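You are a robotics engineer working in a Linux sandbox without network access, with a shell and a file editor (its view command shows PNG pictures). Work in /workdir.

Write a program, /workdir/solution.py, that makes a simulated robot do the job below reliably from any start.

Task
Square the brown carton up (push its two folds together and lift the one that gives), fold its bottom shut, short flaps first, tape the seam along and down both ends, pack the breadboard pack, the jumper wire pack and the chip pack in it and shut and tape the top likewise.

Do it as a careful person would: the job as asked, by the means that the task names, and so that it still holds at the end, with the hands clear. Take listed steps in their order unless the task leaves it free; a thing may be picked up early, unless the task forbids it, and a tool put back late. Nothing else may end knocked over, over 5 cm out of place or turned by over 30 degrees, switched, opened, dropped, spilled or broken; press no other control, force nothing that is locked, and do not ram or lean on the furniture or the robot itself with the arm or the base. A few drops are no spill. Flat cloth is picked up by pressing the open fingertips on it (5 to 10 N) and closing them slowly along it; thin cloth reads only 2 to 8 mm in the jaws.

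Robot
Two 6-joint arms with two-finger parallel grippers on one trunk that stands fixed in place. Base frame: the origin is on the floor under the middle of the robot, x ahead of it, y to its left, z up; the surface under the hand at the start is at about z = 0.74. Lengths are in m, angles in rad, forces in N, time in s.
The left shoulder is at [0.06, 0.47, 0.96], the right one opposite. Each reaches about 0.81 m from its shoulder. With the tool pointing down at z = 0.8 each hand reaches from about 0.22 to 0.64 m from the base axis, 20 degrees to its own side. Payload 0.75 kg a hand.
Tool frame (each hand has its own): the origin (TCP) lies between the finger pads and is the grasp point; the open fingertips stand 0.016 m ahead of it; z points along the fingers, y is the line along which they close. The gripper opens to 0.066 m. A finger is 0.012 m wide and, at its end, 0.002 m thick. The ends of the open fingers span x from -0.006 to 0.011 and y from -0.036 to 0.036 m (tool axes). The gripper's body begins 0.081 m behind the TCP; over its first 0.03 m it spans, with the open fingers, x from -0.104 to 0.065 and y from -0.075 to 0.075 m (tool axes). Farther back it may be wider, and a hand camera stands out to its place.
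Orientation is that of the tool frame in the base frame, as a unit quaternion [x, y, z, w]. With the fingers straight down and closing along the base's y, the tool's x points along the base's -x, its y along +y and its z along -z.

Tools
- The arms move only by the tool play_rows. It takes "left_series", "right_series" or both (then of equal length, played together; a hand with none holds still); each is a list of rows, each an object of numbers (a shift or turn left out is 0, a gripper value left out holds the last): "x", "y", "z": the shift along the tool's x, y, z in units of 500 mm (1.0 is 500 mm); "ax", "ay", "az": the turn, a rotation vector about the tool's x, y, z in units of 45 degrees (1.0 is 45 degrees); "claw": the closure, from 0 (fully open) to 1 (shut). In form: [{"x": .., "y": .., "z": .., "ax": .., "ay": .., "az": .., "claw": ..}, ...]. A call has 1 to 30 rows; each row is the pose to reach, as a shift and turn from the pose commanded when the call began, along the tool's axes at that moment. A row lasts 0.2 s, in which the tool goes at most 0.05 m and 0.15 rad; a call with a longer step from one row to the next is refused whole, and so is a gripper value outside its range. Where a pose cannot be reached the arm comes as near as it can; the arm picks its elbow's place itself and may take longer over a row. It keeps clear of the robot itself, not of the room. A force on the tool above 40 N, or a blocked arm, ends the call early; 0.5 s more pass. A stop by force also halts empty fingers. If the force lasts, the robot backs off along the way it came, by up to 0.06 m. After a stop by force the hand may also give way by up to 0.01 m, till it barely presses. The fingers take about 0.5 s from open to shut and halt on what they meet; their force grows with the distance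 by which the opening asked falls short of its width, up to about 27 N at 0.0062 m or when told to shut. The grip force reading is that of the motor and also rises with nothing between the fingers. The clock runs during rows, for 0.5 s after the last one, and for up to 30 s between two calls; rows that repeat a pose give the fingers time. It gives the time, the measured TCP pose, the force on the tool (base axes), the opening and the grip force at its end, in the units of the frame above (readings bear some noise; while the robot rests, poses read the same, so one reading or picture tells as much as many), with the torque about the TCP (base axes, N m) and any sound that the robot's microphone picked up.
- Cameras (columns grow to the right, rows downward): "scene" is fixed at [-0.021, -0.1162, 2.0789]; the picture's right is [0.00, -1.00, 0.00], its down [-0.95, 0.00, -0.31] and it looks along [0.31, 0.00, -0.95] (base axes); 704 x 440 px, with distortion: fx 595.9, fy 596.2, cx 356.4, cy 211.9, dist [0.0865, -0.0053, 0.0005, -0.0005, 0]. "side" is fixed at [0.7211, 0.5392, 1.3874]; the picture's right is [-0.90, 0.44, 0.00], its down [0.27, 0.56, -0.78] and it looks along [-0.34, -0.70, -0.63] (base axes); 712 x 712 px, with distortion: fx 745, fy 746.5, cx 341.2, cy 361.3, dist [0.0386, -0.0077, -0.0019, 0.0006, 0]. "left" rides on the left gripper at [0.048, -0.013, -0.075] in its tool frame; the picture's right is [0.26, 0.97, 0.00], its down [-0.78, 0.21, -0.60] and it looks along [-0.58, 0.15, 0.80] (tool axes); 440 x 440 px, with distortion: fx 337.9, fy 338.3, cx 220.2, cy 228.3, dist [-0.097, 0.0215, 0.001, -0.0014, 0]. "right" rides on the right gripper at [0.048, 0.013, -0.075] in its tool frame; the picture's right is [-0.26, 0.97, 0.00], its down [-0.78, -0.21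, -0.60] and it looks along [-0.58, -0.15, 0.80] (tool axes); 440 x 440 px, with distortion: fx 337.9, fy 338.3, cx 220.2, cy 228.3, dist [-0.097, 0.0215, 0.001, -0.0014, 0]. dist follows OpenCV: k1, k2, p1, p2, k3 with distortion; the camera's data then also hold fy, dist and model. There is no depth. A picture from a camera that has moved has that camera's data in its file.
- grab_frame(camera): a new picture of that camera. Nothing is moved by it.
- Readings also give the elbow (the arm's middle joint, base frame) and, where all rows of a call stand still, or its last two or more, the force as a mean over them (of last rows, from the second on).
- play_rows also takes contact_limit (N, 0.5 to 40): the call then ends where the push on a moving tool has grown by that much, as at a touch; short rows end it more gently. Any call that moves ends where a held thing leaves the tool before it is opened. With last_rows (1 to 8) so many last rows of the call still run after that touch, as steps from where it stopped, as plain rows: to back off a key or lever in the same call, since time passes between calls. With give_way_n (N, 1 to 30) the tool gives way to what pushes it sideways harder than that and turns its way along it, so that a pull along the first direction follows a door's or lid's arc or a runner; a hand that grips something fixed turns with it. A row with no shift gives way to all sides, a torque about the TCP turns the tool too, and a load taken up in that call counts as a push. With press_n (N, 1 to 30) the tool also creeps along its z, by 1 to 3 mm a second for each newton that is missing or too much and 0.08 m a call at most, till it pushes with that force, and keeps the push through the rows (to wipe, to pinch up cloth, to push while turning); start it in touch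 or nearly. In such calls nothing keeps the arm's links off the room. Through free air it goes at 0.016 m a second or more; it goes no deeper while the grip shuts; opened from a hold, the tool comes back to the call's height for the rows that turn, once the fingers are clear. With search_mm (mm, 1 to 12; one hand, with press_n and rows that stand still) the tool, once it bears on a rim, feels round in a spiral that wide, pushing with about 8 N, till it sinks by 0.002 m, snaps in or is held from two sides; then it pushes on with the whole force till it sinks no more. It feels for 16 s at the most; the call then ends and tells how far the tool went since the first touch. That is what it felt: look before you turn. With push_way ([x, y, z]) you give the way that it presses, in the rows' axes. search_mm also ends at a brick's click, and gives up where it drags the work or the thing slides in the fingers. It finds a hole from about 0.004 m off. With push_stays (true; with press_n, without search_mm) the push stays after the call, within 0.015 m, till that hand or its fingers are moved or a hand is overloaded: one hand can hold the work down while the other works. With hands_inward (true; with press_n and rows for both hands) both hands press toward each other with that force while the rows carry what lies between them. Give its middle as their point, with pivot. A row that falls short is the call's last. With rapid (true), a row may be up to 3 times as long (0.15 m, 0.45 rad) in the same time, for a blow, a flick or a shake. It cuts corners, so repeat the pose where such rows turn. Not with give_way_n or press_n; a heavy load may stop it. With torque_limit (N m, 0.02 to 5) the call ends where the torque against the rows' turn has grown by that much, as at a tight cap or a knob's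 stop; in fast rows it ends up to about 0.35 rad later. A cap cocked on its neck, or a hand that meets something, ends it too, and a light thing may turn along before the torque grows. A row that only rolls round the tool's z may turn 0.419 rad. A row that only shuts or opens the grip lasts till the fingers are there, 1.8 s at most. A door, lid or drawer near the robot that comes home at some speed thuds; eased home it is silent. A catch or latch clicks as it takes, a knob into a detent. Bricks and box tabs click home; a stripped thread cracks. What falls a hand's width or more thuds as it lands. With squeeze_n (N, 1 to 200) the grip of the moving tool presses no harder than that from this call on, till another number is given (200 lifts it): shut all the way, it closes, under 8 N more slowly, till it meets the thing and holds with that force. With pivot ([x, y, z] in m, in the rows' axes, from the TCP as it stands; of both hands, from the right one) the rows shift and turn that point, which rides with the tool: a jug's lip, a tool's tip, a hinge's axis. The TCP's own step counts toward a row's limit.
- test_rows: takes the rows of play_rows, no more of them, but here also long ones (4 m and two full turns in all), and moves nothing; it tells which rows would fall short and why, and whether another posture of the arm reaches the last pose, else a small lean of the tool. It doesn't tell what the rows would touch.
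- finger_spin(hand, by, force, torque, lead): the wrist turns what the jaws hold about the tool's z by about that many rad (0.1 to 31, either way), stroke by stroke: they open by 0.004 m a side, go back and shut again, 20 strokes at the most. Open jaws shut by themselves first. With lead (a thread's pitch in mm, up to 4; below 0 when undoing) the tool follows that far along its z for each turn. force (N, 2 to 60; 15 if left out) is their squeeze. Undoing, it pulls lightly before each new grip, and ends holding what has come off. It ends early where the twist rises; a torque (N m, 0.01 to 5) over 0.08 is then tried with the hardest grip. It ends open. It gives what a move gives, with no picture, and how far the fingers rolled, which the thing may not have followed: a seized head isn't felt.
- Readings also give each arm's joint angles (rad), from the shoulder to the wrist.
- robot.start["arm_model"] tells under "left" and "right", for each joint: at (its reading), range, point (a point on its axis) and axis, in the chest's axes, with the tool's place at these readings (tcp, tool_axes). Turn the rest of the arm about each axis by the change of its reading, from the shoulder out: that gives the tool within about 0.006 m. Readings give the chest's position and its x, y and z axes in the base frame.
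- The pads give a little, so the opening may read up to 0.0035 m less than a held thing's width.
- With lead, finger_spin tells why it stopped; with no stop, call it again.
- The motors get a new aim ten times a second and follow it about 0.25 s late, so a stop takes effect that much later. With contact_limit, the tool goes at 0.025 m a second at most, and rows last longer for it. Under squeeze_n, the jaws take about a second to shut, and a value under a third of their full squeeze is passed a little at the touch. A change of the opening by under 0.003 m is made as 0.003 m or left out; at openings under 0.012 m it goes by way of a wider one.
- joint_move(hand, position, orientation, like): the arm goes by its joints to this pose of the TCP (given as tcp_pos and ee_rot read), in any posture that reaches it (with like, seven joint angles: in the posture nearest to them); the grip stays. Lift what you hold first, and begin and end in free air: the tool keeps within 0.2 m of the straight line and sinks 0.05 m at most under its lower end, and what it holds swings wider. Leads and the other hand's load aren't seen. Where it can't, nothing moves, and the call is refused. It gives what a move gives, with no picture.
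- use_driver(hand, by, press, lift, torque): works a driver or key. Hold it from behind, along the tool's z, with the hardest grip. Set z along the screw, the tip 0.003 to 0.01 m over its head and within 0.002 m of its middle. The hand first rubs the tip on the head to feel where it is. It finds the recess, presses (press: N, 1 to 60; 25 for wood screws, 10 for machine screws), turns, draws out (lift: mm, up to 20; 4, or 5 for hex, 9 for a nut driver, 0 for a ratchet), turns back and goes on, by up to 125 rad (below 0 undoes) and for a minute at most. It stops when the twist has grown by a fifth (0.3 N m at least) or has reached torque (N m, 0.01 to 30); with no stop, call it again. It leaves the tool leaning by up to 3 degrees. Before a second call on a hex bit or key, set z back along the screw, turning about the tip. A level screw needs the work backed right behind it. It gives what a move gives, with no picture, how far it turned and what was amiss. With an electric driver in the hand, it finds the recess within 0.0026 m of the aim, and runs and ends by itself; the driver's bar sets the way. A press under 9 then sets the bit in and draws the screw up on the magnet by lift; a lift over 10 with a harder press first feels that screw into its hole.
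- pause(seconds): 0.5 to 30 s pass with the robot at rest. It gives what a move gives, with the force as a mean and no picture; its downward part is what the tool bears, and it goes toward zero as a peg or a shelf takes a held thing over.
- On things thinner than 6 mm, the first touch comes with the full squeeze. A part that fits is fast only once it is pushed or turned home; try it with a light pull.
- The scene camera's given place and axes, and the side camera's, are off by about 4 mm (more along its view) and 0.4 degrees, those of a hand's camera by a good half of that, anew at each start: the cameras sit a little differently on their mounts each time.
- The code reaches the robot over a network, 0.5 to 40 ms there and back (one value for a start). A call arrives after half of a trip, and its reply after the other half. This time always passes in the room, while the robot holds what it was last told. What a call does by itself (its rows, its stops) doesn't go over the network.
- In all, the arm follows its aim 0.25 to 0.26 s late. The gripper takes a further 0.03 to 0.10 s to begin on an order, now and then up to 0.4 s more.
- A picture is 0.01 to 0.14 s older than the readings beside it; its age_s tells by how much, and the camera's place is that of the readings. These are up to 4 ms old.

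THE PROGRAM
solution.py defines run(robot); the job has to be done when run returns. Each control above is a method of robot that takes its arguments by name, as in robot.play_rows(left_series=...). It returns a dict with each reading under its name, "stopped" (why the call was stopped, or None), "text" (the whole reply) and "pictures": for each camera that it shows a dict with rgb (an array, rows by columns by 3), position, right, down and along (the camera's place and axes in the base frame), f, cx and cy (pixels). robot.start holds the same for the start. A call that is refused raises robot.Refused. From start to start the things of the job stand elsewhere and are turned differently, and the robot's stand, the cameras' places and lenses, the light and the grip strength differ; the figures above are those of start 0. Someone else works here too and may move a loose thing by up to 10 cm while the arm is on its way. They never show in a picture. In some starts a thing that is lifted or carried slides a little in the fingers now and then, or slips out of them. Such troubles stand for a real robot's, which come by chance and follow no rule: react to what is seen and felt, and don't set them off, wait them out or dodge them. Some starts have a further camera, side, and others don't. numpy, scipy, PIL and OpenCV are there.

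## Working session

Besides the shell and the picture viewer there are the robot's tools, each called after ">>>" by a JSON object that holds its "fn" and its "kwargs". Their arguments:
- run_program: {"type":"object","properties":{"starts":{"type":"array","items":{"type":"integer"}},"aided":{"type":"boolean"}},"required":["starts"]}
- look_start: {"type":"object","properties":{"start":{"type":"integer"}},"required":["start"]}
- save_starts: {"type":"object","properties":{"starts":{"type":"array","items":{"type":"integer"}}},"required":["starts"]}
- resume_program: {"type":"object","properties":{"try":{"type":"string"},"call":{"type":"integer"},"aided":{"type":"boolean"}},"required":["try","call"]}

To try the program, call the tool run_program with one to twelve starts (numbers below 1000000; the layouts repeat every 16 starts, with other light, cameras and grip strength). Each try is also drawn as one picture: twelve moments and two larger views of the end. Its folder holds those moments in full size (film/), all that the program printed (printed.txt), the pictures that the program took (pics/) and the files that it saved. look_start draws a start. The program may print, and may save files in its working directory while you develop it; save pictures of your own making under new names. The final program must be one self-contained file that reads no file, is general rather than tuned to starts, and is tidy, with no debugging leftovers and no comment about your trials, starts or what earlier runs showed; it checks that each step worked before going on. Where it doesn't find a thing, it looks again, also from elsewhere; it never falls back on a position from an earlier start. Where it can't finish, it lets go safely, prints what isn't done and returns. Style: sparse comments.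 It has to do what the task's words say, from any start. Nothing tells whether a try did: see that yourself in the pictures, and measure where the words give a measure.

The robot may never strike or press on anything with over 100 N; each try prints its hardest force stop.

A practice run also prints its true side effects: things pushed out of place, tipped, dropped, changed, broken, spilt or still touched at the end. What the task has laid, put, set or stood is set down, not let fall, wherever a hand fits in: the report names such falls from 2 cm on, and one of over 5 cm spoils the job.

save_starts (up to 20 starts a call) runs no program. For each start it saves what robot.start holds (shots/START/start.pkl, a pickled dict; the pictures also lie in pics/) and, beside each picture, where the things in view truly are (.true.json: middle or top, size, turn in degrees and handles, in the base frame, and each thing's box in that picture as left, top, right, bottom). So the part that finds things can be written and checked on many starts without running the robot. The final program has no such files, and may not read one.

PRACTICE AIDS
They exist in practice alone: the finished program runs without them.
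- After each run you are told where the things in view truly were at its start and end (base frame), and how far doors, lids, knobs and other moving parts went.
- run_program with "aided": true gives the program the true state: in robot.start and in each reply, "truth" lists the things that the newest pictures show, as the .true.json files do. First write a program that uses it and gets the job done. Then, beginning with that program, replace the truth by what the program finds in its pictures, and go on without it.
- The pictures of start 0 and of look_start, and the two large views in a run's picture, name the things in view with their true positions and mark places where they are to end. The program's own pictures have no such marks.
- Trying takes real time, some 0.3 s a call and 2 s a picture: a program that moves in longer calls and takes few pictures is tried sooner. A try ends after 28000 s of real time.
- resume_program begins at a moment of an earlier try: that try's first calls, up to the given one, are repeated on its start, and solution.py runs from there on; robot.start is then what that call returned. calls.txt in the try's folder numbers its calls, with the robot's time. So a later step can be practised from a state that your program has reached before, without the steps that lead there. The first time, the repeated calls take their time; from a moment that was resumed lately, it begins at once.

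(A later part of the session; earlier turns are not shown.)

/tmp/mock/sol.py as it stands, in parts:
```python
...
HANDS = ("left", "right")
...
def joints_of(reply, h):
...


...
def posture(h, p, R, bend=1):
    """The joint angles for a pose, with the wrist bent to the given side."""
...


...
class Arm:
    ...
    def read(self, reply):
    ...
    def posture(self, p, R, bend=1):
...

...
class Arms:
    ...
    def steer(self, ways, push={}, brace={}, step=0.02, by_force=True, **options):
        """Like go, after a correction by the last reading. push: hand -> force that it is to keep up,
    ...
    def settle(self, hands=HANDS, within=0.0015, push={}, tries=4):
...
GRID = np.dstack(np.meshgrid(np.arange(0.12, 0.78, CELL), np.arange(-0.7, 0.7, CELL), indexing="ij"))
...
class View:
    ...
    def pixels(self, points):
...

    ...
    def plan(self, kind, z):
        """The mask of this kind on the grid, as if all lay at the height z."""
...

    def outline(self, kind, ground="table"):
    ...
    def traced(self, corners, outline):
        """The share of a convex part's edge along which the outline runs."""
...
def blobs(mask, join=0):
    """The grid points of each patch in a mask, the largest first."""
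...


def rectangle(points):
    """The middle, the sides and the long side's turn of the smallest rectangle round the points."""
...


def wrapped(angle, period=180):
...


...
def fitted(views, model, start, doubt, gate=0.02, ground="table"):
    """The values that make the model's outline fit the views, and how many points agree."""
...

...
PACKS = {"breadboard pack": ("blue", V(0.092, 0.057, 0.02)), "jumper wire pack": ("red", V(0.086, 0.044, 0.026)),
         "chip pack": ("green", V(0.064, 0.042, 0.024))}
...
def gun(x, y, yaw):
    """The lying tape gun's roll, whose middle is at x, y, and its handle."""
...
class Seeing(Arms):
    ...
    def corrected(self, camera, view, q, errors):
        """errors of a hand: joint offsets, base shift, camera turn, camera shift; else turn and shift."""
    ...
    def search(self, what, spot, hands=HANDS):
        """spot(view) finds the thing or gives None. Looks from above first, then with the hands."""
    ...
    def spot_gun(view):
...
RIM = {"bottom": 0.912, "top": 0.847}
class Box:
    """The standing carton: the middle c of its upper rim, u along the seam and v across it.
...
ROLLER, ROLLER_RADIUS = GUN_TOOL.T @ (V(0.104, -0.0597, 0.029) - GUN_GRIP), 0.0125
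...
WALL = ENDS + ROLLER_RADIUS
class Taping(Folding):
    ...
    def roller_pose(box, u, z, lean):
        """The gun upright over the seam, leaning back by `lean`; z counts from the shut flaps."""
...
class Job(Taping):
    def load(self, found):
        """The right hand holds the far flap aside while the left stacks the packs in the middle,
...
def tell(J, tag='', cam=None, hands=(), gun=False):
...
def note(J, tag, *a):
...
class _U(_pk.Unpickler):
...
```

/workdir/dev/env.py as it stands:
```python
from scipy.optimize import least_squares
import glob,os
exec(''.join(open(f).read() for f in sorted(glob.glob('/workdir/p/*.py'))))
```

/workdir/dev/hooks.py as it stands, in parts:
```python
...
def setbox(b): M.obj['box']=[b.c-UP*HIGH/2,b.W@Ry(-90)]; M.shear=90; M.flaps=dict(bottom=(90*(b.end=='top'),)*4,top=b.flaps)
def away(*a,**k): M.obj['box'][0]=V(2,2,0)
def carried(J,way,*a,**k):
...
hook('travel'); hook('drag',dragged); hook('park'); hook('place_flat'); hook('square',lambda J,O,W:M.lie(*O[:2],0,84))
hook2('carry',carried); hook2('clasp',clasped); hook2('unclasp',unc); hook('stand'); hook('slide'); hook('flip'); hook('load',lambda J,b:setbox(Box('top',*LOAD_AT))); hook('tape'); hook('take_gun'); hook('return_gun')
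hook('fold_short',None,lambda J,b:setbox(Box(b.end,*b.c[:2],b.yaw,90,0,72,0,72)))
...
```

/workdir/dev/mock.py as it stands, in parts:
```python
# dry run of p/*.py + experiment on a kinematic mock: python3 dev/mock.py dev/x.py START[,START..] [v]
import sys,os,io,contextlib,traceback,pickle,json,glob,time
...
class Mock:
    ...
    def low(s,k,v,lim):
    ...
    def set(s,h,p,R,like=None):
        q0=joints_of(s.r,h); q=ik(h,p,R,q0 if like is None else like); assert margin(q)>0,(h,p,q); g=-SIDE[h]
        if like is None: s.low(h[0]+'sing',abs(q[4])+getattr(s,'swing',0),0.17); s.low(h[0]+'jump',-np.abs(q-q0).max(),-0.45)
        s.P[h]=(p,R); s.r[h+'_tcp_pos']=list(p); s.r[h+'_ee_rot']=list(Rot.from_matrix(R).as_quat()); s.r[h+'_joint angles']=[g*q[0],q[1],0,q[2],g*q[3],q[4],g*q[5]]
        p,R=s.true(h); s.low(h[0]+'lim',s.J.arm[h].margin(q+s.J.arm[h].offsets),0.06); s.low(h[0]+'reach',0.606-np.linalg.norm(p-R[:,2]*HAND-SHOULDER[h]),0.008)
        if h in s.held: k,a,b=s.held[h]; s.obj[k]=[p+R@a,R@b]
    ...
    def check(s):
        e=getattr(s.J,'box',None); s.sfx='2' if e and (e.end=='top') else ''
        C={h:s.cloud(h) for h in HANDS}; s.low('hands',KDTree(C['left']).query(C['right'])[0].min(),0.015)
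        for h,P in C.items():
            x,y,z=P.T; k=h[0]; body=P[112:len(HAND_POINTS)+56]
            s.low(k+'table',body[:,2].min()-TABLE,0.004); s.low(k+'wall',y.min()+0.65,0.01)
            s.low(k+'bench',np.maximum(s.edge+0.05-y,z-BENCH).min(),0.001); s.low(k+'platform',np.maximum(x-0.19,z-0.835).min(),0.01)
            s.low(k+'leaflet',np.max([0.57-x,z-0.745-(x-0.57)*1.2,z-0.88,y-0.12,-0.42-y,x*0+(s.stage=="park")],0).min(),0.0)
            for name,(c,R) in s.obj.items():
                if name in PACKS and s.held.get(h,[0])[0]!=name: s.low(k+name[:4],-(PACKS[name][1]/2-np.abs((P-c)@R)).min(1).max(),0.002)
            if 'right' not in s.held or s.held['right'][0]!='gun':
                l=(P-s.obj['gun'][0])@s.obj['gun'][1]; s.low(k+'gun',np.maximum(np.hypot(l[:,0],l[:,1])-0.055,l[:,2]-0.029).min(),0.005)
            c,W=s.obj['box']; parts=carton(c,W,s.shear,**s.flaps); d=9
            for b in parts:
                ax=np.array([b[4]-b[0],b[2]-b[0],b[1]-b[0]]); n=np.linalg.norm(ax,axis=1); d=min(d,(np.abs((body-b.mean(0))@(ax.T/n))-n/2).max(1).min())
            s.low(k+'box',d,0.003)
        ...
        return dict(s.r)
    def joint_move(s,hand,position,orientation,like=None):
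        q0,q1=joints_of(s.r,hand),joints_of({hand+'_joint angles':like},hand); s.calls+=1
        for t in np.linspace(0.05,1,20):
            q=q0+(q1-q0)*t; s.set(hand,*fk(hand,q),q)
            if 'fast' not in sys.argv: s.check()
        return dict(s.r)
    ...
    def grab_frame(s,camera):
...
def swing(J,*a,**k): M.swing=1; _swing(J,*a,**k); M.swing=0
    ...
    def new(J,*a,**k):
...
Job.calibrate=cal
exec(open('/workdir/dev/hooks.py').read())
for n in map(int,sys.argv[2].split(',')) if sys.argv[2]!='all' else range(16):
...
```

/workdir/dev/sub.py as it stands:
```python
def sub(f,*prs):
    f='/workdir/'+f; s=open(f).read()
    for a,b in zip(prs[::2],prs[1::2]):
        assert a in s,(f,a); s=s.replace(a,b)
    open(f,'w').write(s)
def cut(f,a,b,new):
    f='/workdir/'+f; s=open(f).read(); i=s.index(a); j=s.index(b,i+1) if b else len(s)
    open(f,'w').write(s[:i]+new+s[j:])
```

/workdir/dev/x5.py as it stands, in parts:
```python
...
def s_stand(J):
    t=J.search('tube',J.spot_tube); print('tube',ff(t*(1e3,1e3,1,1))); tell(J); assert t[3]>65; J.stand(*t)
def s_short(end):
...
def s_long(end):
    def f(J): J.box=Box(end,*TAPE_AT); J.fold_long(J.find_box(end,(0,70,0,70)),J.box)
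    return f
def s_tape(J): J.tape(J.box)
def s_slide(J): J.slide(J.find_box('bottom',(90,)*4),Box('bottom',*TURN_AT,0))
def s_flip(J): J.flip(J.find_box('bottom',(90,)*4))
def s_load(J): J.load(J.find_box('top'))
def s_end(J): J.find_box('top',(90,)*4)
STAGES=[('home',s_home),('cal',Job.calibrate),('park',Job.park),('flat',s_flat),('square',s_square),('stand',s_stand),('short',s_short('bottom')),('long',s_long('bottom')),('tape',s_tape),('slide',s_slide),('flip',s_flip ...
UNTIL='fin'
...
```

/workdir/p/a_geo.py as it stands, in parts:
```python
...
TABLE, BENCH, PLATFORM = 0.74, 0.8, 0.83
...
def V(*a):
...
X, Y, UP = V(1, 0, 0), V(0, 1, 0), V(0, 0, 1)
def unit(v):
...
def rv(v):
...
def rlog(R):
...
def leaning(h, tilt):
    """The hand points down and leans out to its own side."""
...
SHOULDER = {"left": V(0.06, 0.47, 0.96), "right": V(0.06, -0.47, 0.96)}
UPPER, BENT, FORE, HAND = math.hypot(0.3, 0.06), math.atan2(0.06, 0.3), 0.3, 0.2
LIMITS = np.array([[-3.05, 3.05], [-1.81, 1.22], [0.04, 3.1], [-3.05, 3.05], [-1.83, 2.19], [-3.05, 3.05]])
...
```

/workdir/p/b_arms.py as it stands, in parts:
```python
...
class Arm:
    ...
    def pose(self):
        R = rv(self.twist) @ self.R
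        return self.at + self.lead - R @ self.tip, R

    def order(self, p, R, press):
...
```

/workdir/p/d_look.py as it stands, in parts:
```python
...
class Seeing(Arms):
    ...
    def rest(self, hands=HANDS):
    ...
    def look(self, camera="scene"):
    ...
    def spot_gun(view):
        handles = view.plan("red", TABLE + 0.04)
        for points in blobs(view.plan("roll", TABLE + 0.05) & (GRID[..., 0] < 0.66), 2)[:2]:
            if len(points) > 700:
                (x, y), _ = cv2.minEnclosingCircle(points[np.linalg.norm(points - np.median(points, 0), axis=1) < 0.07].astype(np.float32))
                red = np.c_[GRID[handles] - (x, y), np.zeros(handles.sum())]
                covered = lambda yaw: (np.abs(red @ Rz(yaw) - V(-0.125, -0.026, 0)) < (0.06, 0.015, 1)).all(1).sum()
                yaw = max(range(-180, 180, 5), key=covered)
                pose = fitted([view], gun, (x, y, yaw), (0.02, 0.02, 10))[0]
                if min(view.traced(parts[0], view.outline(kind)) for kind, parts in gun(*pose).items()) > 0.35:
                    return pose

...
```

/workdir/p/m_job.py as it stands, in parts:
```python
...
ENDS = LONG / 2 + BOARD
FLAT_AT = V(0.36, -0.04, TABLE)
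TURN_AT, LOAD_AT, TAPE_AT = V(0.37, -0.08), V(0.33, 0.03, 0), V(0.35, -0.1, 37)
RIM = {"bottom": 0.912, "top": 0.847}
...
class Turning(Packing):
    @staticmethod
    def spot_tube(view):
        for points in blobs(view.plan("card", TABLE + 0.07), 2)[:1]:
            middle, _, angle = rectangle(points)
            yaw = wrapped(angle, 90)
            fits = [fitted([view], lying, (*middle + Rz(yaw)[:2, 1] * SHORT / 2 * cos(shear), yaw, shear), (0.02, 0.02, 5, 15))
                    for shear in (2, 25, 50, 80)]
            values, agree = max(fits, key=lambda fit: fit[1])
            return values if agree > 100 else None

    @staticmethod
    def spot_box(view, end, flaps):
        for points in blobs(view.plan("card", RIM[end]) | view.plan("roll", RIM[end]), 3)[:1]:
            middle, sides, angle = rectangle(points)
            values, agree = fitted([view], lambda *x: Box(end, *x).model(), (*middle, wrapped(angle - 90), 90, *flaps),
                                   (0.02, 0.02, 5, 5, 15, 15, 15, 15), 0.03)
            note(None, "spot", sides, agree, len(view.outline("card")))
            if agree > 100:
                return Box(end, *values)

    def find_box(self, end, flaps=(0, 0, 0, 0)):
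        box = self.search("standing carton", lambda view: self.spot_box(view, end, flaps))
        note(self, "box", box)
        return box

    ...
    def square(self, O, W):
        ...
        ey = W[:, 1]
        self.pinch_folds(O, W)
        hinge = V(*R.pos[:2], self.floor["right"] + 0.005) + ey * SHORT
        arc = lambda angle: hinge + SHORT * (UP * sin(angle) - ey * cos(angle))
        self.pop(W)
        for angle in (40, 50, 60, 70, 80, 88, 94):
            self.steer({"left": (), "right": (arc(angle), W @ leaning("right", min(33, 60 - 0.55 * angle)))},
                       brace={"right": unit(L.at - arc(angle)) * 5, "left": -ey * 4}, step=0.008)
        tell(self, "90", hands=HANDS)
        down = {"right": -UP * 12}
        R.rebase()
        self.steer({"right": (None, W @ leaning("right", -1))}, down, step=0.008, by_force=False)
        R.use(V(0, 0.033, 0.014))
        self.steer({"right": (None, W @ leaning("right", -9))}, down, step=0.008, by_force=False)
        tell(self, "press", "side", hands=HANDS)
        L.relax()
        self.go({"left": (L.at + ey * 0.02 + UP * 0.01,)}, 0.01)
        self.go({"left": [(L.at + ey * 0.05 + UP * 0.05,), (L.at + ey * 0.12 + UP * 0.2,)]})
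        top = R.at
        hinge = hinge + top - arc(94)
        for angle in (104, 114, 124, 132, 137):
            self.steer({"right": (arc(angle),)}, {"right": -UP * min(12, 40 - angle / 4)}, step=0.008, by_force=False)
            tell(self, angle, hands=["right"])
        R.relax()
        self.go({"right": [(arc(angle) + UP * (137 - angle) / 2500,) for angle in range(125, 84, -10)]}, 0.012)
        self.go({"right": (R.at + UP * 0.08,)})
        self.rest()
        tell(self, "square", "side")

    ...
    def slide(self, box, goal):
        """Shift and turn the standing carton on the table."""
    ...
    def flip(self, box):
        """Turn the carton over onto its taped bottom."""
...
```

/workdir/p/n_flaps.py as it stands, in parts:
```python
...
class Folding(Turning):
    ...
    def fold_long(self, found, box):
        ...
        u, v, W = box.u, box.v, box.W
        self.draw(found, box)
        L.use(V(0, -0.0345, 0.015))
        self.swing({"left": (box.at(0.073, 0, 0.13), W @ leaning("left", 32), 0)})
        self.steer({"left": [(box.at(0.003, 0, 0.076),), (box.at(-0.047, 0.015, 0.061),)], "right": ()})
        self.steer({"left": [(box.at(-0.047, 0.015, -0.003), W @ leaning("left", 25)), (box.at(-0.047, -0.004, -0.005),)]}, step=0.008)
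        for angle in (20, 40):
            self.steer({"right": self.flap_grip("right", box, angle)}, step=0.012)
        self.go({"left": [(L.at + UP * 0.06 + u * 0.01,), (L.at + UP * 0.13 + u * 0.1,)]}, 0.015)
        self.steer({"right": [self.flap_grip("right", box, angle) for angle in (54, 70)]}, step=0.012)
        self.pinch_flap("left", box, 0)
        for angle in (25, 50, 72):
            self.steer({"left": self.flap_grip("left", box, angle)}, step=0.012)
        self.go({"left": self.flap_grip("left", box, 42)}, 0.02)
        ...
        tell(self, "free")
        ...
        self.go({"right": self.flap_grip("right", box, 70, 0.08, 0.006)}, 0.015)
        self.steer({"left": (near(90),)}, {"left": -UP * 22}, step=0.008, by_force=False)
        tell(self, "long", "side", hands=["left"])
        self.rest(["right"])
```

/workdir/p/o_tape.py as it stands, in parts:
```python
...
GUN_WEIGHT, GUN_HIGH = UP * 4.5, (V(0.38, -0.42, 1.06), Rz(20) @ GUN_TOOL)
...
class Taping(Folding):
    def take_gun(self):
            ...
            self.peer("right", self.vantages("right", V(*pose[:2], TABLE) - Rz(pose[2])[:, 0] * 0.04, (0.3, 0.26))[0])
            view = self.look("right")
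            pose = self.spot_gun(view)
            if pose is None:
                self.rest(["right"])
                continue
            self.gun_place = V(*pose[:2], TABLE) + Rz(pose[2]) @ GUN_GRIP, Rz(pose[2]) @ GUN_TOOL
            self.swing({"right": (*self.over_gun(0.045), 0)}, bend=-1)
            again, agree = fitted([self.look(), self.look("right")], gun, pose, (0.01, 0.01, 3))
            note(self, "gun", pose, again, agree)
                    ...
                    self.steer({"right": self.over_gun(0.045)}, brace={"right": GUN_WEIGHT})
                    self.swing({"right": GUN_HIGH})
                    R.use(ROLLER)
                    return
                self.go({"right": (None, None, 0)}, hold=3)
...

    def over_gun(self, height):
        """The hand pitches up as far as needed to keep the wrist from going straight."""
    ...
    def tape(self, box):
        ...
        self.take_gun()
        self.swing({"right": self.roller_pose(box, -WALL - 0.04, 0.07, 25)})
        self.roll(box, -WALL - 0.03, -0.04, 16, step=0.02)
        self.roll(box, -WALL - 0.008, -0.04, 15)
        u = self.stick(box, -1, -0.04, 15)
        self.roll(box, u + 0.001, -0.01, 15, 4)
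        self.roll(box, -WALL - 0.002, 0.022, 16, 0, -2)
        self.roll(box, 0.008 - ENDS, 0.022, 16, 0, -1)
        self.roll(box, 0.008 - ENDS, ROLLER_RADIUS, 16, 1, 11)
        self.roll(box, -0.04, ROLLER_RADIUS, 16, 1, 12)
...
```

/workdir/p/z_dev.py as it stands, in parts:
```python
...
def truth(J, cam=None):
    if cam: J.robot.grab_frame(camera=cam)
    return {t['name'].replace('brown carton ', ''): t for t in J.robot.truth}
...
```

```bash
cd /workdir && cat > /tmp/b.py <<'E'
exec(open('/workdir/dev/env.py').read())
for end in RIM:
 for yaw in (33,37):
  b=Box(end,0.35,-0.1,yaw)
  for u,z in ((-WALL-0.04,0.07),(-WALL-0.03,-0.04),(-WALL,-0.04),(-WALL,0.022)):
    s=''
    for lean in (0,8,16,24):
        at,R=Job.roller_pose(b,u,z,lean); q=posture('right',at-R@ROLLER,R); s+=f' | {lean}: '+' '.join(f'{x:.2f}' for x in q[3:])
    print(end[0],yaw,f'{u:.3f} {z}',s)
E
python3 /tmp/b.py
```

```text
b 33 -0.156 0.07  | 0: 0.14 0.77 2.96 | 8: -0.15 0.77 -3.13 | 16: -0.43 0.81 -2.95 | 24: -0.67 0.87 -2.80
b 33 -0.146 -0.04  | 0: 0.18 0.40 2.92 | 8: -0.33 0.42 -2.91 | 16: -0.73 0.51 -2.57 | 24: -0.98 0.64 -2.38
b 33 -0.116 -0.04  | 0: -0.02 0.40 -3.11 | 8: -0.50 0.46 -2.70 | 16: -0.81 0.58 -2.45 | 24: -1.01 0.72 -2.31
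b 33 -0.116 0.022  | 0: -0.02 0.61 -3.12 | 8: -0.36 0.65 -2.86 | 16: -0.63 0.74 -2.67 | 24: -0.84 0.84 -2.54
b 37 -0.156 0.07  | 0: 0.25 0.79 2.83 | 8: -0.03 0.76 3.00 | 16: -0.32 0.77 -3.09 | 24: -0.59 0.81 -2.92
b 37 -0.146 -0.04  | 0: 0.37 0.43 2.69 | 8: -0.12 0.40 3.12 | 16: -0.60 0.45 -2.75 | 24: -0.93 0.56 -2.48
b 37 -0.116 -0.04  | 0: 0.19 0.40 2.91 | 8: -0.32 0.42 -2.93 | 16: -0.72 0.51 -2.59 | 24: -0.97 0.63 -2.39
b 37 -0.116 0.022  | 0: 0.13 0.61 2.98 | 8: -0.22 0.62 -3.04 | 16: -0.53 0.68 -2.81 | 24: -0.78 0.77 -2.64
t 33 -0.156 0.07  | 0: 0.19 0.56 2.91 | 8: -0.20 0.56 -3.07 | 16: -0.55 0.62 -2.79 | 24: -0.82 0.71 -2.60
t 33 -0.146 -0.04  | 0: 0.41 0.18 2.68 | 8: -0.67 0.21 -2.56 | 16: -1.12 0.37 -2.15 | 24: -1.29 0.55 -2.01
t 33 -0.116 -0.04  | 0: -0.06 0.17 -3.08 | 8: -0.87 0.28 -2.30 | 16: -1.15 0.45 -2.06 | 24: -1.27 0.62 -1.98
t 33 -0.116 0.022  | 0: -0.03 0.38 -3.11 | 8: -0.51 0.45 -2.69 | 16: -0.82 0.57 -2.43 | 24: -1.02 0.71 -2.29
t 37 -0.156 0.07  | 0: 0.32 0.58 2.73 | 8: -0.04 0.55 3.02 | 16: -0.42 0.57 -2.96 | 24: -0.74 0.64 -2.72
t 37 -0.146 -0.04  | 0: 0.70 0.23 2.33 | 8: -0.28 0.17 -3.00 | 16: -1.03 0.29 -2.29 | 24: -1.30 0.46 -2.06
t 37 -0.116 -0.04  | 0: 0.41 0.19 2.68 | 8: -0.64 0.21 -2.59 | 16: -1.10 0.37 -2.17 | 24: -1.28 0.54 -2.03
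t 37 -0.116 0.022  | 0: 0.19 0.39 2.91 | 8: -0.33 0.41 -2.92 | 16: -0.73 0.50 -2.58 | 24: -0.99 0.63 -2.38
```

```bash
cd /workdir && python3 - <<'E'
exec(open('dev/sub.py').read())
sub('p/b_arms.py','''        R = rv(self.twist) @ self.R
        return self.at + self.lead - R @ self.tip, R
''','''        """The TCP's pose; where the arm is too short, the hand leans toward the shoulder."""
        at, R = self.at + self.lead, rv(self.twist) @ self.R
        for _ in range(50):
            hand = R @ (self.tip + UP * HAND)
            back = SHOULDER[self.side] + self.base - at + hand
            if np.linalg.norm(back) < REACH:
                break
            R = rv(unit(np.cross(back, hand)) * 0.005) @ R
        return at - R @ self.tip, R
''')
sub('p/a_geo.py','UPPER, BENT, FORE, HAND = math.hypot(0.3, 0.06), math.atan2(0.06, 0.3), 0.3, 0.2','UPPER, BENT, FORE, HAND, REACH = math.hypot(0.3, 0.06), math.atan2(0.06, 0.3), 0.3, 0.2, 0.599')
sub('p/m_job.py','V(0.36, -0.04, TABLE)','V(0.34, -0.045, TABLE)','V(0.35, -0.1, 37)','V(0.355, -0.1, 35)','def spot_box(view, end, flaps)','def spot_box(view, end, yaw, flaps)','wrapped(angle - 90), 90, *flaps','yaw + wrapped(angle - yaw, 90), 90, *flaps',
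'def find_box(self, end, flaps=','def find_box(self, end, yaw=0, flaps=','self.spot_box(view, end, flaps)','self.spot_box(view, end, yaw, flaps)','''            note(None, "spot", sides, agree, len(view.outline("card")))
''','''            note(None, "spot", agree)
''','middle, sides, angle = rectangle(points)','middle, _, angle = rectangle(points)')
sub('dev/x5.py',"J.find_box(end,(0,70,0,70))","J.find_box(end,0,(0,70,0,70))","J.slide(J.find_box('bottom',(90,)*4)","J.slide(J.find_box('bottom',35,(90,)*4)","J.flip(J.find_box('bottom',(90,)*4))","J.flip(J.find_box('bottom',0,(90,)*4))","J.find_box('top',(90,)*4)","J.find_box('top',35,(90,)*4)")
sub('p/n_flaps.py','[(L.at + UP * 0.06 + u * 0.01,),','[(L.at + UP * 0.06 + u * 0.01, W @ leaning("left", 32)),')
sub('p/o_tape.py','-WALL - 0.04, 0.07, 25)','-WALL - 0.045, 0.05, 30)','-WALL - 0.03, -0.04, 16,','-WALL - 0.03, -0.037, 22,','-0.04, 15)','-0.037, 19)','-0.01, 15, 4','-0.01, 19, 4','0.022, 16,','0.022, 21,','ROLLER_RADIUS, 16,','ROLLER_RADIUS, 20,')
sub('dev/mock.py',"s.low(h[0]+'reach',0.606-np.linalg.norm(p-R[:,2]*HAND-SHOULDER[h]),0.008)","s.low(h[0]+'lean',-np.linalg.norm(rlog(s.J.arm[h].aim[1].T@s.J.arm[h].R))*0.0573,-0.003)")
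E
cat > dev/all.sh <<'E'
cd /workdir; (python3 dev/mock.py ${1:-dev/x5.py} 0,1,2,3,4,5,6,7 > /tmp/o1.txt & python3 dev/mock.py ${1:-dev/x5.py} 8,9,10,11,12,13,14,15 > /tmp/o2.txt; wait); cat /tmp/o1.txt /tmp/o2.txt | sed 's/ long2\?:[lr]box=-\?[0-9]@[0-9]*//g; s/calls.*pics [0-9]*//; s/ park:l\(chip\|brea\|jump\)=-\?[0-9]@[0-9]*//g; s/ tape2\?:hands=1[0-9]@[0-9]*//g; s/(.new., [0-9]*), //g' | cut -c1-400
E
sh dev/all.sh
```

```text
0 t=610  long2:lplatform=5@367 long2:lchip=-4@367 tape2:lsing=17@401 tape2:rchip=-3@411
1 t=619  park:ljump=-51@38 take_gun:rwall=-17@193 long2:lplatform=5@367 long2:lchip=-4@367 take_gun2:rwall=-17@383 tape2:rchip=-0@410
2 t=606  take_gun:rwall=-10@183 tape:hands=9@202 return_gun:rwall=4@221 long2:lplatform=5@357 long2:lchip=-4@357 take_gun2:rwall=-11@373 tape2:rchip=-3@401 return_gun2:rwall=3@411
3 t=608  tape:hands=9@202 long2:lplatform=5@357 long2:lchip=-4@357 tape2:rchip=-3@401
4 t=594  park:ljump=-47@50 long2:lplatform=5@357 long2:lchip=-4@357 tape2:lsing=17@391 tape2:rchip=-3@401
5 t=124  EXC AssertionError() [('s_stand', 1435)] call 114 
6 t=617  park:lplatform=-6@41 long2:lplatform=5@367 long2:lchip=-4@367 tape2:rchip=-3@411
7 t=603  park:ljump=-47@50 long2:lplatform=5@357 long2:lchip=-4@357 tape2:lsing=17@391 tape2:rchip=-3@401
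8 t=602  tape:hands=9@212 long2:lplatform=5@367 long2:lchip=-4@367 tape2:rchip=-3@411
9 t=600  take_gun:rwall=-3@183 long2:lplatform=5@357 long2:lchip=-4@357 take_gun2:rwall=-4@373 tape2:rchip=-3@401
10 t=600  park:lplatform=7@18 long2:lplatform=5@357 long2:lchip=-4@357 tape2:lsing=17@391 tape2:rchip=-3@401
11 t=592  park:lplatform=6@30 square:rgun=-0@64 flip:rgun=-0@266 long2:lplatform=5@357 long2:lchip=-4@357 tape2:rchip=-2@401
12 t=604  tape:hands=9@212 long2:lplatform=5@367 long2:lchip=-4@367 tape2:rchip=0@411
13 t=624  park:ljump=-47@38 take_gun:rwall=-27@193 return_gun:rwall=-26@231 long2:lplatform=5@367 long2:lchip=-4@367 take_gun2:rwall=-27@383 tape2:lsing=17@401 tape2:rchip=-3@411 return_gun2:rwall=-27@421
14 t=592  long2:lplatform=5@357 long2:lchip=-4@357 tape2:rchip=-2@401
15 t=634  park:lplatform=8@19 take_gun:rwall=-47@195 return_gun:rwall=-25@233 long2:lplatform=5@369 long2:lchip=-4@369 take_gun2:rwall=-47@385 tape2:lsing=17@403 tape2:rchip=-2@413 return_gun2:rwall=-26@423
```

```bash
cd /workdir && cat > /tmp/b.py <<'E'
import pickle
exec(open('/workdir/dev/env.py').read())
out=[]
for n in range(16):
    st=pickle.load(open(f'shots/{n}/start.pkl','rb')); v=View(st['pictures']['scene']); m=v.plan('table',TABLE)
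    print(n,[f'{GRID[i][m[i]][:,1].min():.3f}' for i in (70,100,150,250)],end='; ')
    if n in(1,13,15):
        im=st['pictures']['scene']['rgb'][...,::-1].copy()
        for y in(-0.65,-0.7):
            for z in(0.74,0.9):
                for x in np.arange(0.1,0.7,0.02): cv2.circle(im,tuple(map(int,v.pixels(V(x,y,z)))),1,(0,255,255) if z<0.8 else (255,0,255),-1)
        out.append(cv2.resize(im[60:400,400:704],None,fx=1.6,fy=1.6))
cv2.imwrite('v/m.png',np.hstack(out))
E
python3 /tmp/b.py
```

```text
0 ['-0.542', '-0.630', '-0.630', '-0.628']; 1 ['-0.632', '-0.592', '-0.048', '-0.644']; 2 ['-0.672', '-0.670', '-0.670', '-0.670']; 3 ['-0.638', '-0.640', '-0.638', '-0.638']; 4 ['-0.628', '-0.566', '-0.628', '-0.626']; 5 ['-0.404', '-0.460', '-0.550', '-0.632']; 6 ['-0.578', '-0.518', '-0.630', '-0.628']; 7 ['-0.684', '-0.686', '-0.686', '-0.686']; 8 ['-0.464', '-0.644', '-0.642', '-0.642']; 9 ['-0.632', '-0.632', '-0.458', '-0.630']; 10 ['-0.622', '-0.622', '-0.624', '-0.624']; 11 ['-0.620', '-0.620', '-0.620', '-0.618']; 12 ['-0.588', '-0.604', '-0.628', '-0.632']; 13 ['-0.676', '-0.676', '-0.676', '-0.674']; 14 ['-0.500', '-0.638', '-0.638', '-0.638']; 15 ['-0.680', '-0.678', '-0.678', '-0.604']; 
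```

View /workdir/v/m.png

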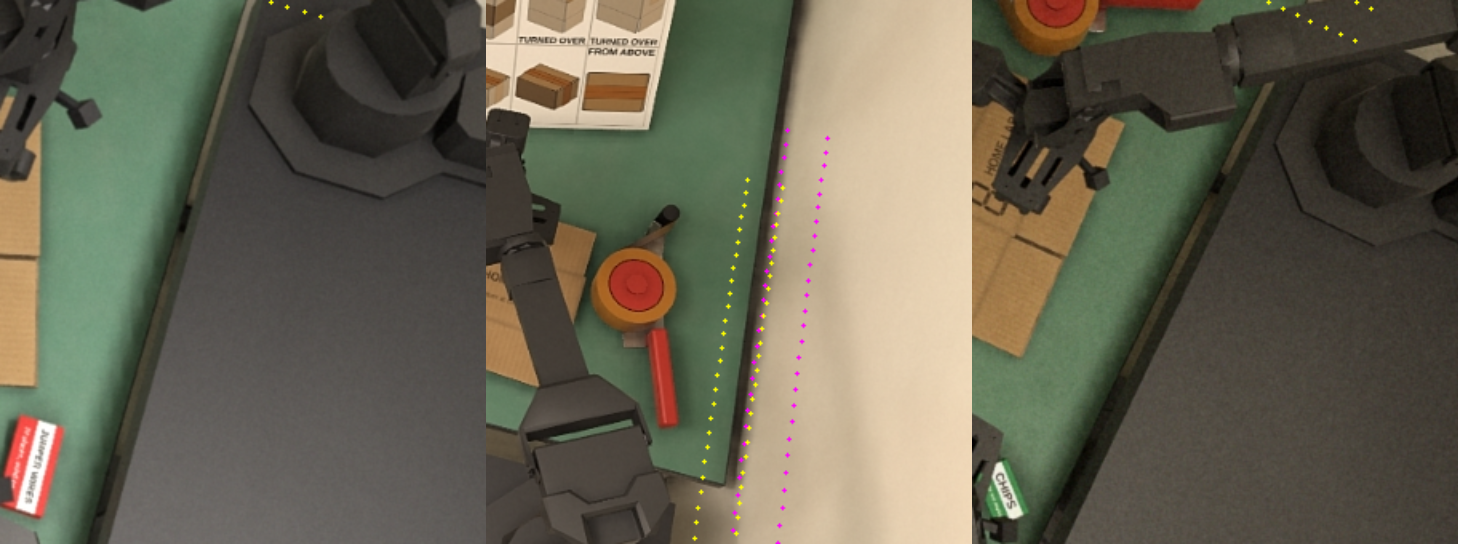

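```bash
cd /workdir && python3 - <<'E'
exec(open('dev/sub.py').read())
import pickle
print([(n,'side' in pickle.load(open(f'shots/{n}/start.pkl','rb'))['pictures'],[round(x,2) for x in pickle.load(open(f'shots/{n}/start.pkl','rb'))['pictures']['scene']['position']]) for n in range(16)])
sub('dev/mock.py',"y.min()+0.65","y.min()+0.02+[.63,.644,.67,.638,.628,.632,.63,.686,.642,.632,.624,.62,.63,.676,.638,.68][s.lay]","s.edge=","s.lay=n%16; s.edge=")
sub('p/o_tape.py','''            self.swing({"right": (*self.over_gun(0.045), 0)}, bend=-1)
''','''            self.swing({"right": GUN_HIGH})
            self.swing({"right": (*self.over_gun(0.045), 0)}, bend=-1)
''')
cut('p/m_job.py','    def spot_tube','    @staticmethod\n    def spot_box','''    def spot_tube(view, near):
        """The lying carton's place, turn and shear, if its front wall is still about where it was."""
        fits = [fitted([view], lying, (*near, shear), (0.008, 0.008, 4, 15)) for shear in (2, 20, 40, 60, 82)]
        values, agree = max(fits, key=lambda fit: fit[1])
        note(None, "tube", *[fit[1] for fit in fits])
        return values if agree > 100 else None

''')
sub('dev/x5.py',"J.search('tube',J.spot_tube)","J.search('tube',lambda v:J.spot_tube(v,(*J.O[0][:2],0)))")
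sub('p/z_dev.py',"    if cam: J.robot.grab_frame(camera=cam)","    if cam: J.robot.grab_frame(camera=cam if cam != 'side' or 'side' in J.robot.start['pictures'] else 'scene')")
sub('dev/hooks.py',"def away(","def gone(J,b):\n    for k in PACKS: M.obj[k][0]=V(2,1,0)\n    setbox(Box('top',*LOAD_AT))\ndef away(","lambda J,b:setbox(Box('top',*LOAD_AT))","gone")
E
python3 dev/mock.py dev/x5.py 1,5,15 | sed 's/ long2\?:[lr]box=-\?[0-9]@[0-9]*//g' | cut -c1-400; sed -i "s/^UNTIL=.*/UNTIL='long'/" dev/x5.py; ./mk dev/x5.py
```

```text
[(0, True, [np.float64(-0.02), np.float64(-0.12), np.float64(2.08)]), (1, True, [np.float64(0.3), np.float64(0.15), np.float64(1.67)]), (2, True, [np.float64(0.13), np.float64(-0.13), np.float64(2.1)]), (3, True, [np.float64(0.3), np.float64(0.0), np.float64(1.68)]), (4, True, [np.float64(0.07), np.float64(-0.08), np.float64(1.74)]), (5, True, [np.float64(0.22), np.float64(-0.38), np.float64(2.0)]), (6, True, [np.float64(0.11), np.float64(-0.09), np.float64(1.72)]), (7, True, [np.float64(0.2), np.float64(-0.08), np.float64(1.8)]), (8, True, [np.float64(0.27), np.float64(0.24), np.float64(1.74)]), (9, True, [np.float64(0.05), np.float64(-0.06), np.float64(1.67)]), (10, True, [np.float64(0.25), np.float64(-0.14), np.float64(1.78)]), (11, True, [np.float64(0.35), np.float64(0.01), np.float64(1.75)]), (12, True, [np.float64(0.41), np.float64(-0.02), np.float64(1.8)]), (13, True, [np.float64(-0.0), np.float64(-0.32), np.float64(2.04)]), (14, True, [np.float64(0.3), np.float64(0.07), np.float64(1.73)]), (15, True, [np.float64(0.4), np.float64(0.04), np.float64(1.75)])]
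1 t=624 calls 385 pics 40 park:ljump=-51@38 tape:hands=10@217 long2:lplatform=5@368 tape2:hands=14@408
5 t=606 calls 376 pics 39 tape:hands=10@207 long2:lplatform=5@358 tape2:lsing=17@393 tape2:hands=11@398
15 t=640 calls 387 pics 40 park:lplatform=8@19 park:lbrea=-1@43 tape:hands=10@219 long2:lplatform=5@370 tape2:lsing=17@405 tape2:hands=11@410
```

>>> {"fn": "run_program", "kwargs": {"starts": [7], "aided": true}}

```text
start 7: the program ran to its end; ended at 323 s after 225 calls; force stops 0; side effects: kit carton back bottom is still touched; kit carton front bottom is still touched; picture: runs/053_start7/film.png
truly, at the start (base frame, m): brown carton middle [0.362, -0.149, 0.742], turned -113.0 degrees; breadboard pack middle [0.525, -0.008, 0.75], turned -11.0 degrees; brown carton inside top [0.321, -0.132, 0.813], turned -113.0 degrees; jumper wire pack middle [0.411, 0.019, 0.753], turned -162.0 degrees; chip pack middle [0.388, 0.096, 0.752], turned 8.0 degrees; brown carton back top flap middle [0.386, -0.312, 0.751], turned to 0.0 degrees (shut 90.0, open 0.0); brown carton back wall middle [0.306, -0.278, 0.751], turned to 178.0 degrees (shut 90.0, open 0.0); brown carton front top flap middle [0.441, -0.184, 0.742], turned to 0.0 degrees (shut 90.0, open 0.0); brown carton left top flap middle [0.45, -0.154, 0.748], turned to 0.0 degrees (shut 90.0, open 0.0); brown carton back bottom flap middle [0.227, -0.244, 0.751], turned to 0.0 degrees (shut 90.0, open 0.0); brown carton left wall middle [0.374, -0.122, 0.748], turned to 2.0 degrees (shut 90.0, open 0.0); brown carton front bottom flap middle [0.283, -0.115, 0.742], turned to 0.0 degrees (shut 90.0, open 0.0); brown carton left bottom flap middle [0.298, -0.089, 0.748],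 turned to 0.0 degrees (shut 90.0, open 0.0); red tape gun middle [0.499, -0.485, 0.769], turned 15.0 degrees
truly, at the end (base frame, m): brown carton middle [0.301, -0.136, 0.861], turned -55.0 degrees; breadboard pack middle [0.372, 0.562, 0.81], turned 1.0 degrees; brown carton inside top [0.359, -0.095, 0.906], turned -55.0 degrees; jumper wire pack middle [0.369, 0.476, 0.813], turned -180.0 degrees; chip pack middle [0.369, 0.391, 0.812], turned 0.0 degrees; brown carton left bottom flap middle [0.321, -0.044, 0.908], turned to 90.0 degrees (shut 90.0, open 0.0); brown carton front bottom flap middle [0.33, -0.116, 0.912], turned to 90.3 degrees (shut 90.0, open 0.0); brown carton back bottom flap middle [0.392, -0.078, 0.912], turned to 90.2 degrees (shut 90.0, open 0.0); brown carton left wall middle [0.302, -0.014, 0.861], turned to 87.6 degrees (shut 90.0, open 0.0); brown carton right bottom flap middle [0.4, -0.15, 0.908], turned to 90.0 degrees (shut 90.0, open 0.0); brown carton back wall middle [0.421, -0.058, 0.861], turned to 92.4 degrees (shut 90.0, open 0.0); brown carton left top flap middle [0.302, -0.014, 0.779], turned to 0.0 degrees (shut 90.0, open 0.0); brown carton right wall middle [0.42, -0.18, 0.861], turned to 87.6 degrees (shut 90.0, open 0.0); brown carton front top flap middle [0.299, -0.137, 0.775], turned to -2.5 degrees (shut 90.0, open 0.0); brown carton back top flap middle [0.418, -0.06, 0.775], turned to 5.3 degrees (shut 90.0, open 0.0); brown carton right top flap middle [0.42, -0.18, 0.779], turned to 0.0 degrees (shut 90.0, open 0.0)
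truly, parts that move: brown carton back top flap turns from 90 (shut) to 0 (open) degrees: 0 at the start, -1.1 to 5.3 on the way, 5.3 at the end; brown carton back wall turns from 90 (shut) to 0 (open) degrees: 178 at the start, 45 to 178 on the way, 92.4 at the end; brown carton front top flap turns from 90 (shut) to 0 (open) degrees: 0 at the start, -2.5 to 7.3 on the way, -2.5 at the end; brown carton left top flap turns from 90 (shut) to 0 (open) degrees: 0 at the start, 0 to 0 on the way, 0 at the end; brown carton back bottom flap turns from 90 (shut) to 0 (open) degrees: 0 at the start, -0.4 to 90.2 on the way, 90.2 at the end; brown carton left wall turns from 90 (shut) to 0 (open) degrees: 2 at the start, 2 to 135 on the way, 87.6 at the end; brown carton front bottom flap turns from 90 (shut) to 0 (open) degrees: 0 at the start, -1.4 to 90.3 on the way, 90.3 at the end; brown carton left bottom flap turns from 90 (shut) to 0 (open) degrees: 0 at the start, 0 to 130.4 on the way, 90 at the end
<cal@44> 0.96 -1,-1,-4 L -0,1,-1,0,4,2 R 0,-0,-0,-1,-1,0
<pick@66> chip 387,95,752 8 (0, 0) w40 ('-2,2,11', 1)
<pick@82> jump 409,17,753 17 (0, 0) w42 ('-2,1,12', 1)
<pick@95> brea 523,-9,750 169 (180, -36) w55 ('5,2,10', 1)
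<flat@102> 361,-150,-23 362,-149,-23
<flat@111> 339,-48,3 340,-47,3
<pop@138> lw=26 | 344,-47,742 y-88 t0 | L 338,52,749 e 3,2,1 P 2,-11,1 | R 350,-274,810 e 0,8,0 P -0,10,-1 
<90@145> lw=90 | 353,-53,742 y-88 t0 | L 347,59,747 e 11,9,-1 P -2,-11,2 | R 353,-154,889 e 11,-14,-2 P 2,15,-4 
<press@148> lw=88 | 354,-54,742 y-88 t0 | L 344,56,748 e 8,6,-0 P -2,-5,1 | R 353,-90,890 e 2,-2,5 P 2,6,-18 
<104@151> lw=101 | 354,-54,742 y-88 t0 | R 351,-60,888 e 2,4,6 P -2,0,-16 
<114@152> lw=114 | 350,-61,742 y-88 t0 | R 346,-36,878 e -3,5,4 P -3,-4,-15 
<124@153> lw=132 | 344,-86,742 y-88 t0 | R 339,-24,854 e -8,-4,-8 P 2,4,-1 
<132@154> lw=135 | 351,-72,742 y-89 t0 | R 348,-5,850 e 1,-1,-1 P 4,6,-8 
<137@155> lw=135 | 352,-71,752 y-89 t6 | R 348,7,852 e 1,2,10 P 4,6,-15 
<square@159> lw=84 | 349,-76,742 y-89 t0 
tube 122 121 117 191 143
tube 348,-53,0,74
<@160> lw=84 | 349,-76,742 y-89 t0 
spot 287
<box@182> 344,-80,912 y1 s91 2,1,-0,2 | true 344,-78,912,1 <@182> lw=89 | 272,-79,861 y-89 t90 
spot 259
<box@195> 339,-80,912 y1 s91 3,78,0,75 | true 339,-77,912,1 <@195> lbf=66 lw=88 rbf=68 | 267,-78,861 y-89 t90 
<pinch@198> right 2.7
<pinch@210> left 2.7
<free@216> bbf=72 btf=2 fbf=33 lbf=88 lw=88 rbf=89 | 297,-139,861 y-55 t90 
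<long@224> bbf=90 btf=5 fbf=90 ftf=-2 lbf=90 lw=88 rbf=90 | 301,-136,861 y-55 t90 | L 299,-86,911 e -6,-0,-6 P 5,-4,-32
```

```bash
cd /workdir
sed -i "s/^UNTIL=.*/UNTIL='flip'/" dev/x5.py; ./mk dev/x5.py 53 end tape
```

```text
resume 053_start7 225
```

>>> {"fn": "resume_program", "kwargs": {"try": "053_start7", "call": 225, "aided": true}}

```text
start 7: the program ran to its end; ended at 342 s after 16 calls; force stops 0; side effects: kit carton back bottom is still touched; kit carton front bottom is still touched; picture: runs/054_start7/film.png
truly, at the start (base frame, m): brown carton middle [0.362, -0.149, 0.742], turned -113.0 degrees; breadboard pack middle [0.525, -0.008, 0.75], turned -11.0 degrees; brown carton inside top [0.321, -0.132, 0.813], turned -113.0 degrees; jumper wire pack middle [0.411, 0.019, 0.753], turned -162.0 degrees; chip pack middle [0.388, 0.096, 0.752], turned 8.0 degrees; brown carton back top flap middle [0.386, -0.312, 0.751], turned to 0.0 degrees (shut 90.0, open 0.0); brown carton back wall middle [0.306, -0.278, 0.751], turned to 178.0 degrees (shut 90.0, open 0.0); brown carton front top flap middle [0.441, -0.184, 0.742], turned to 0.0 degrees (shut 90.0, open 0.0); brown carton left top flap middle [0.45, -0.154, 0.748], turned to 0.0 degrees (shut 90.0, open 0.0); brown carton back bottom flap middle [0.227, -0.244, 0.751], turned to 0.0 degrees (shut 90.0, open 0.0); brown carton left wall middle [0.374, -0.122, 0.748], turned to 2.0 degrees (shut 90.0, open 0.0); brown carton front bottom flap middle [0.283, -0.115, 0.742], turned to 0.0 degrees (shut 90.0, open 0.0); brown carton left bottom flap middle [0.298, -0.089, 0.748], turned to 0.0 degrees (shut 90.0, open 0.0); red tape gun middle [0.499, -0.485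, 0.769], turned 15.0 degrees
truly, at the end (base frame, m): brown carton middle [0.302, -0.136, 0.861], turned -55.0 degrees; breadboard pack middle [0.372, 0.562, 0.81], turned 1.0 degrees; brown carton inside top [0.36, -0.094, 0.906], turned -55.0 degrees; jumper wire pack middle [0.369, 0.476, 0.813], turned -180.0 degrees; chip pack middle [0.369, 0.391, 0.812], turned 0.0 degrees; brown carton left bottom flap middle [0.322, -0.043, 0.908], turned to 90.0 degrees (shut 90.0, open 0.0); brown carton front bottom flap middle [0.331, -0.115, 0.912], turned to 90.3 degrees (shut 90.0, open 0.0); brown carton back bottom flap middle [0.393, -0.078, 0.912], turned to 90.3 degrees (shut 90.0, open 0.0); brown carton left wall middle [0.303, -0.013, 0.861], turned to 87.7 degrees (shut 90.0, open 0.0); brown carton right bottom flap middle [0.401, -0.15, 0.908], turned to 90.0 degrees (shut 90.0, open 0.0); brown carton back wall middle [0.422, -0.057, 0.861], turned to 92.3 degrees (shut 90.0, open 0.0); brown carton left top flap middle [0.303, -0.013, 0.779], turned to 0.0 degrees (shut 90.0, open 0.0); brown carton front top flap middle [0.3, -0.137, 0.775], turned to -3.3 degrees (shut 90.0, open 0.0); brown carton back top flap middle [0.419, -0.059, 0.775], turned to 6.1 degrees (shut 90.0, open 0.0); brown carton right top flap middle [0.421, -0.18, 0.779], turned to 0.0 degrees (shut 90.0, open 0.0); red tape gun middle [0.499, -0.485, 0.769], turned 15.0 degrees
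truly, parts that move: brown carton back top flap turns from 90 (shut) to 0 (open) degrees: 0 at the start, -1.1 to 6.1 on the way, 6.1 at the end; brown carton back wall turns from 90 (shut) to 0 (open) degrees: 178 at the start, 45 to 178 on the way, 92.3 at the end; brown carton front top flap turns from 90 (shut) to 0 (open) degrees: 0 at the start, -3.3 to 7.3 on the way, -3.3 at the end; brown carton left top flap turns from 90 (shut) to 0 (open) degrees: 0 at the start, 0 to 0 on the way, 0 at the end; brown carton back bottom flap turns from 90 (shut) to 0 (open) degrees: 0 at the start, -0.4 to 90.3 on the way, 90.3 at the end; brown carton left wall turns from 90 (shut) to 0 (open) degrees: 2 at the start, 2 to 135 on the way, 87.7 at the end; brown carton front bottom flap turns from 90 (shut) to 0 (open) degrees: 0 at the start, -1.4 to 90.3 on the way, 90.3 at the end; brown carton left bottom flap turns from 90 (shut) to 0 (open) degrees: 0 at the start, 0 to 130.4 on the way, 90 at the end
EXC Trouble('the tape gun could not be taken') [('s_tape', 1440), ('tape', 1288), ('take_gun', 1232)] call 241
```

```bash
cd /workdir && cat > dev/pv.py <<'E'
# helpers to inspect logged pictures: exec this; R, L(og), J (state), views(cam)
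import pickle,sys,io
exec(open('/workdir/dev/env.py').read())
def load(run=None):
    R=sorted(glob.glob('/workdir/runs/%s*'%(f'{run:03d}' if run else '')))[-1]
    L=pickle.load(open(R+'/log.pkl','rb')); M=pickle.load(open(R+'/marks.pkl','rb'))
    J=Job.__new__(Job); J.__dict__.update(_U(io.BytesIO(list(M.values())[-1][1])).load()); return L,J
def pics(L,J,cam,lo=0,hi=9999): return [(e[1],J.corrected(cam,View(e[4],J.cast.get(cam,0)),joints_of(e[3],cam) if cam in HANDS else None,J.errors.get(cam,np.zeros(6))),e[5]) for e in L if e[0]=='pic' and e[2]==cam and lo<=e[1]<=hi]
def show(v,model=None,kinds=(),ground='table'):
    im=np.clip(v.rgb[...,::-1],0,255).astype(np.uint8).copy()
    for k in kinds:
        o=v.outline(k,ground)
        for p in v.pixels(v.p+np.c_[o,np.ones(len(o))]@v.R.T): cv2.circle(im,tuple(map(int,p)),0,(255,0,255))
    for parts in (model or {}).values():
        for b in parts: cv2.polylines(im,[cv2.convexHull((v.pixels(b)*16).astype(np.int32))],True,(0,255,255),1,cv2.LINE_AA,4)
    return im
def save(ims,h=440): cv2.imwrite('/workdir/v/m.png',np.hstack([cv2.resize(i,(i.shape[1]*h//i.shape[0],h),interpolation=cv2.INTER_AREA) for i in ims]))
E
python3 - <<'E'
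exec(open('/workdir/dev/pv.py').read())
L,J=load(); s=pics(L,J,'scene')[0][1]; r=pics(L,J,'right')[0][1]; g=J.spot_gun(s); print(g)
print([r.traced(p[0],r.outline(k)) for k,p in gun(*g).items()],[len(b) for b in blobs(r.plan('roll',TABLE+0.05),2)])
save([show(s,gun(*g),['roll','red']),show(r,gun(*g),['roll','red'])])
E
```

```text
[ 0.5297 -0.4658 14.6576]
[np.float64(0.244), np.float64(0.5675675675675675)] [1003, 97]
```

View /workdir/v/m.png

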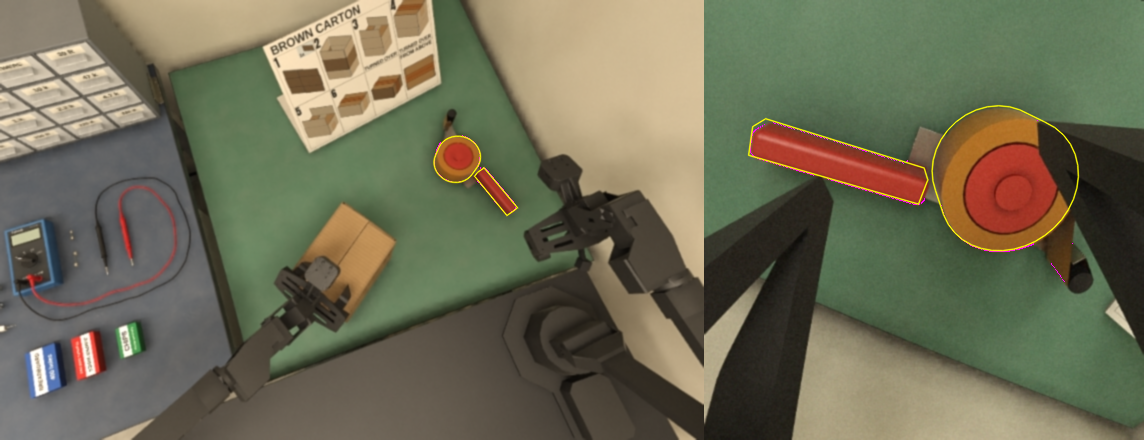

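```bash
cd /workdir && python3 - <<'E'
exec(open('dev/sub.py').read())
sub('p/o_tape.py','''            view = self.look("right")
            pose = self.spot_gun(view)
            if pose is None:
                self.rest(["right"])
                continue
''','''            pose, agree = fitted([self.look("right")], gun, pose, (0.005, 0.005, 3))
            note(self, "agree", agree)
            if agree < 60:
                self.rest(["right"])
                continue
''')
sub('p/d_look.py','''if min(view.traced(parts[0], view.outline(kind)) for kind, parts in gun(*pose).items()) > 0.35:''','''shares = [view.traced(parts[0], view.outline(kind)) for kind, parts in gun(*pose).items()]
                if min(shares) > 0.2 and sum(shares) > 0.7:''')
sub('p/n_flaps.py','''        self.steer({"left": (near(90),)}, {"left": -UP * 22}, step=0.008, by_force=False)
''','''        self.steer({"left": (near(90),)}, {"left": -UP * 16}, step=0.008, by_force=False)
        self.settle(["left"], 0.003, {"left": -UP * 22})
''')
sub('p/m_job.py','(104, 114, 124, 132, 137)','(104, 114, 124, 133)','''            tell(self, angle, hands=["right"])
''','','''        tell(self, "90", hands=HANDS)
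''','','''        tell(self, "press", "side", hands=HANDS)
''','','UP * (137 - angle)','UP * (133 - angle)','range(125, 84, -10)','range(123, 82, -10)')
E
./mk dev/x5.py 53 end tape
```

```text
resume 053_start7 225
```

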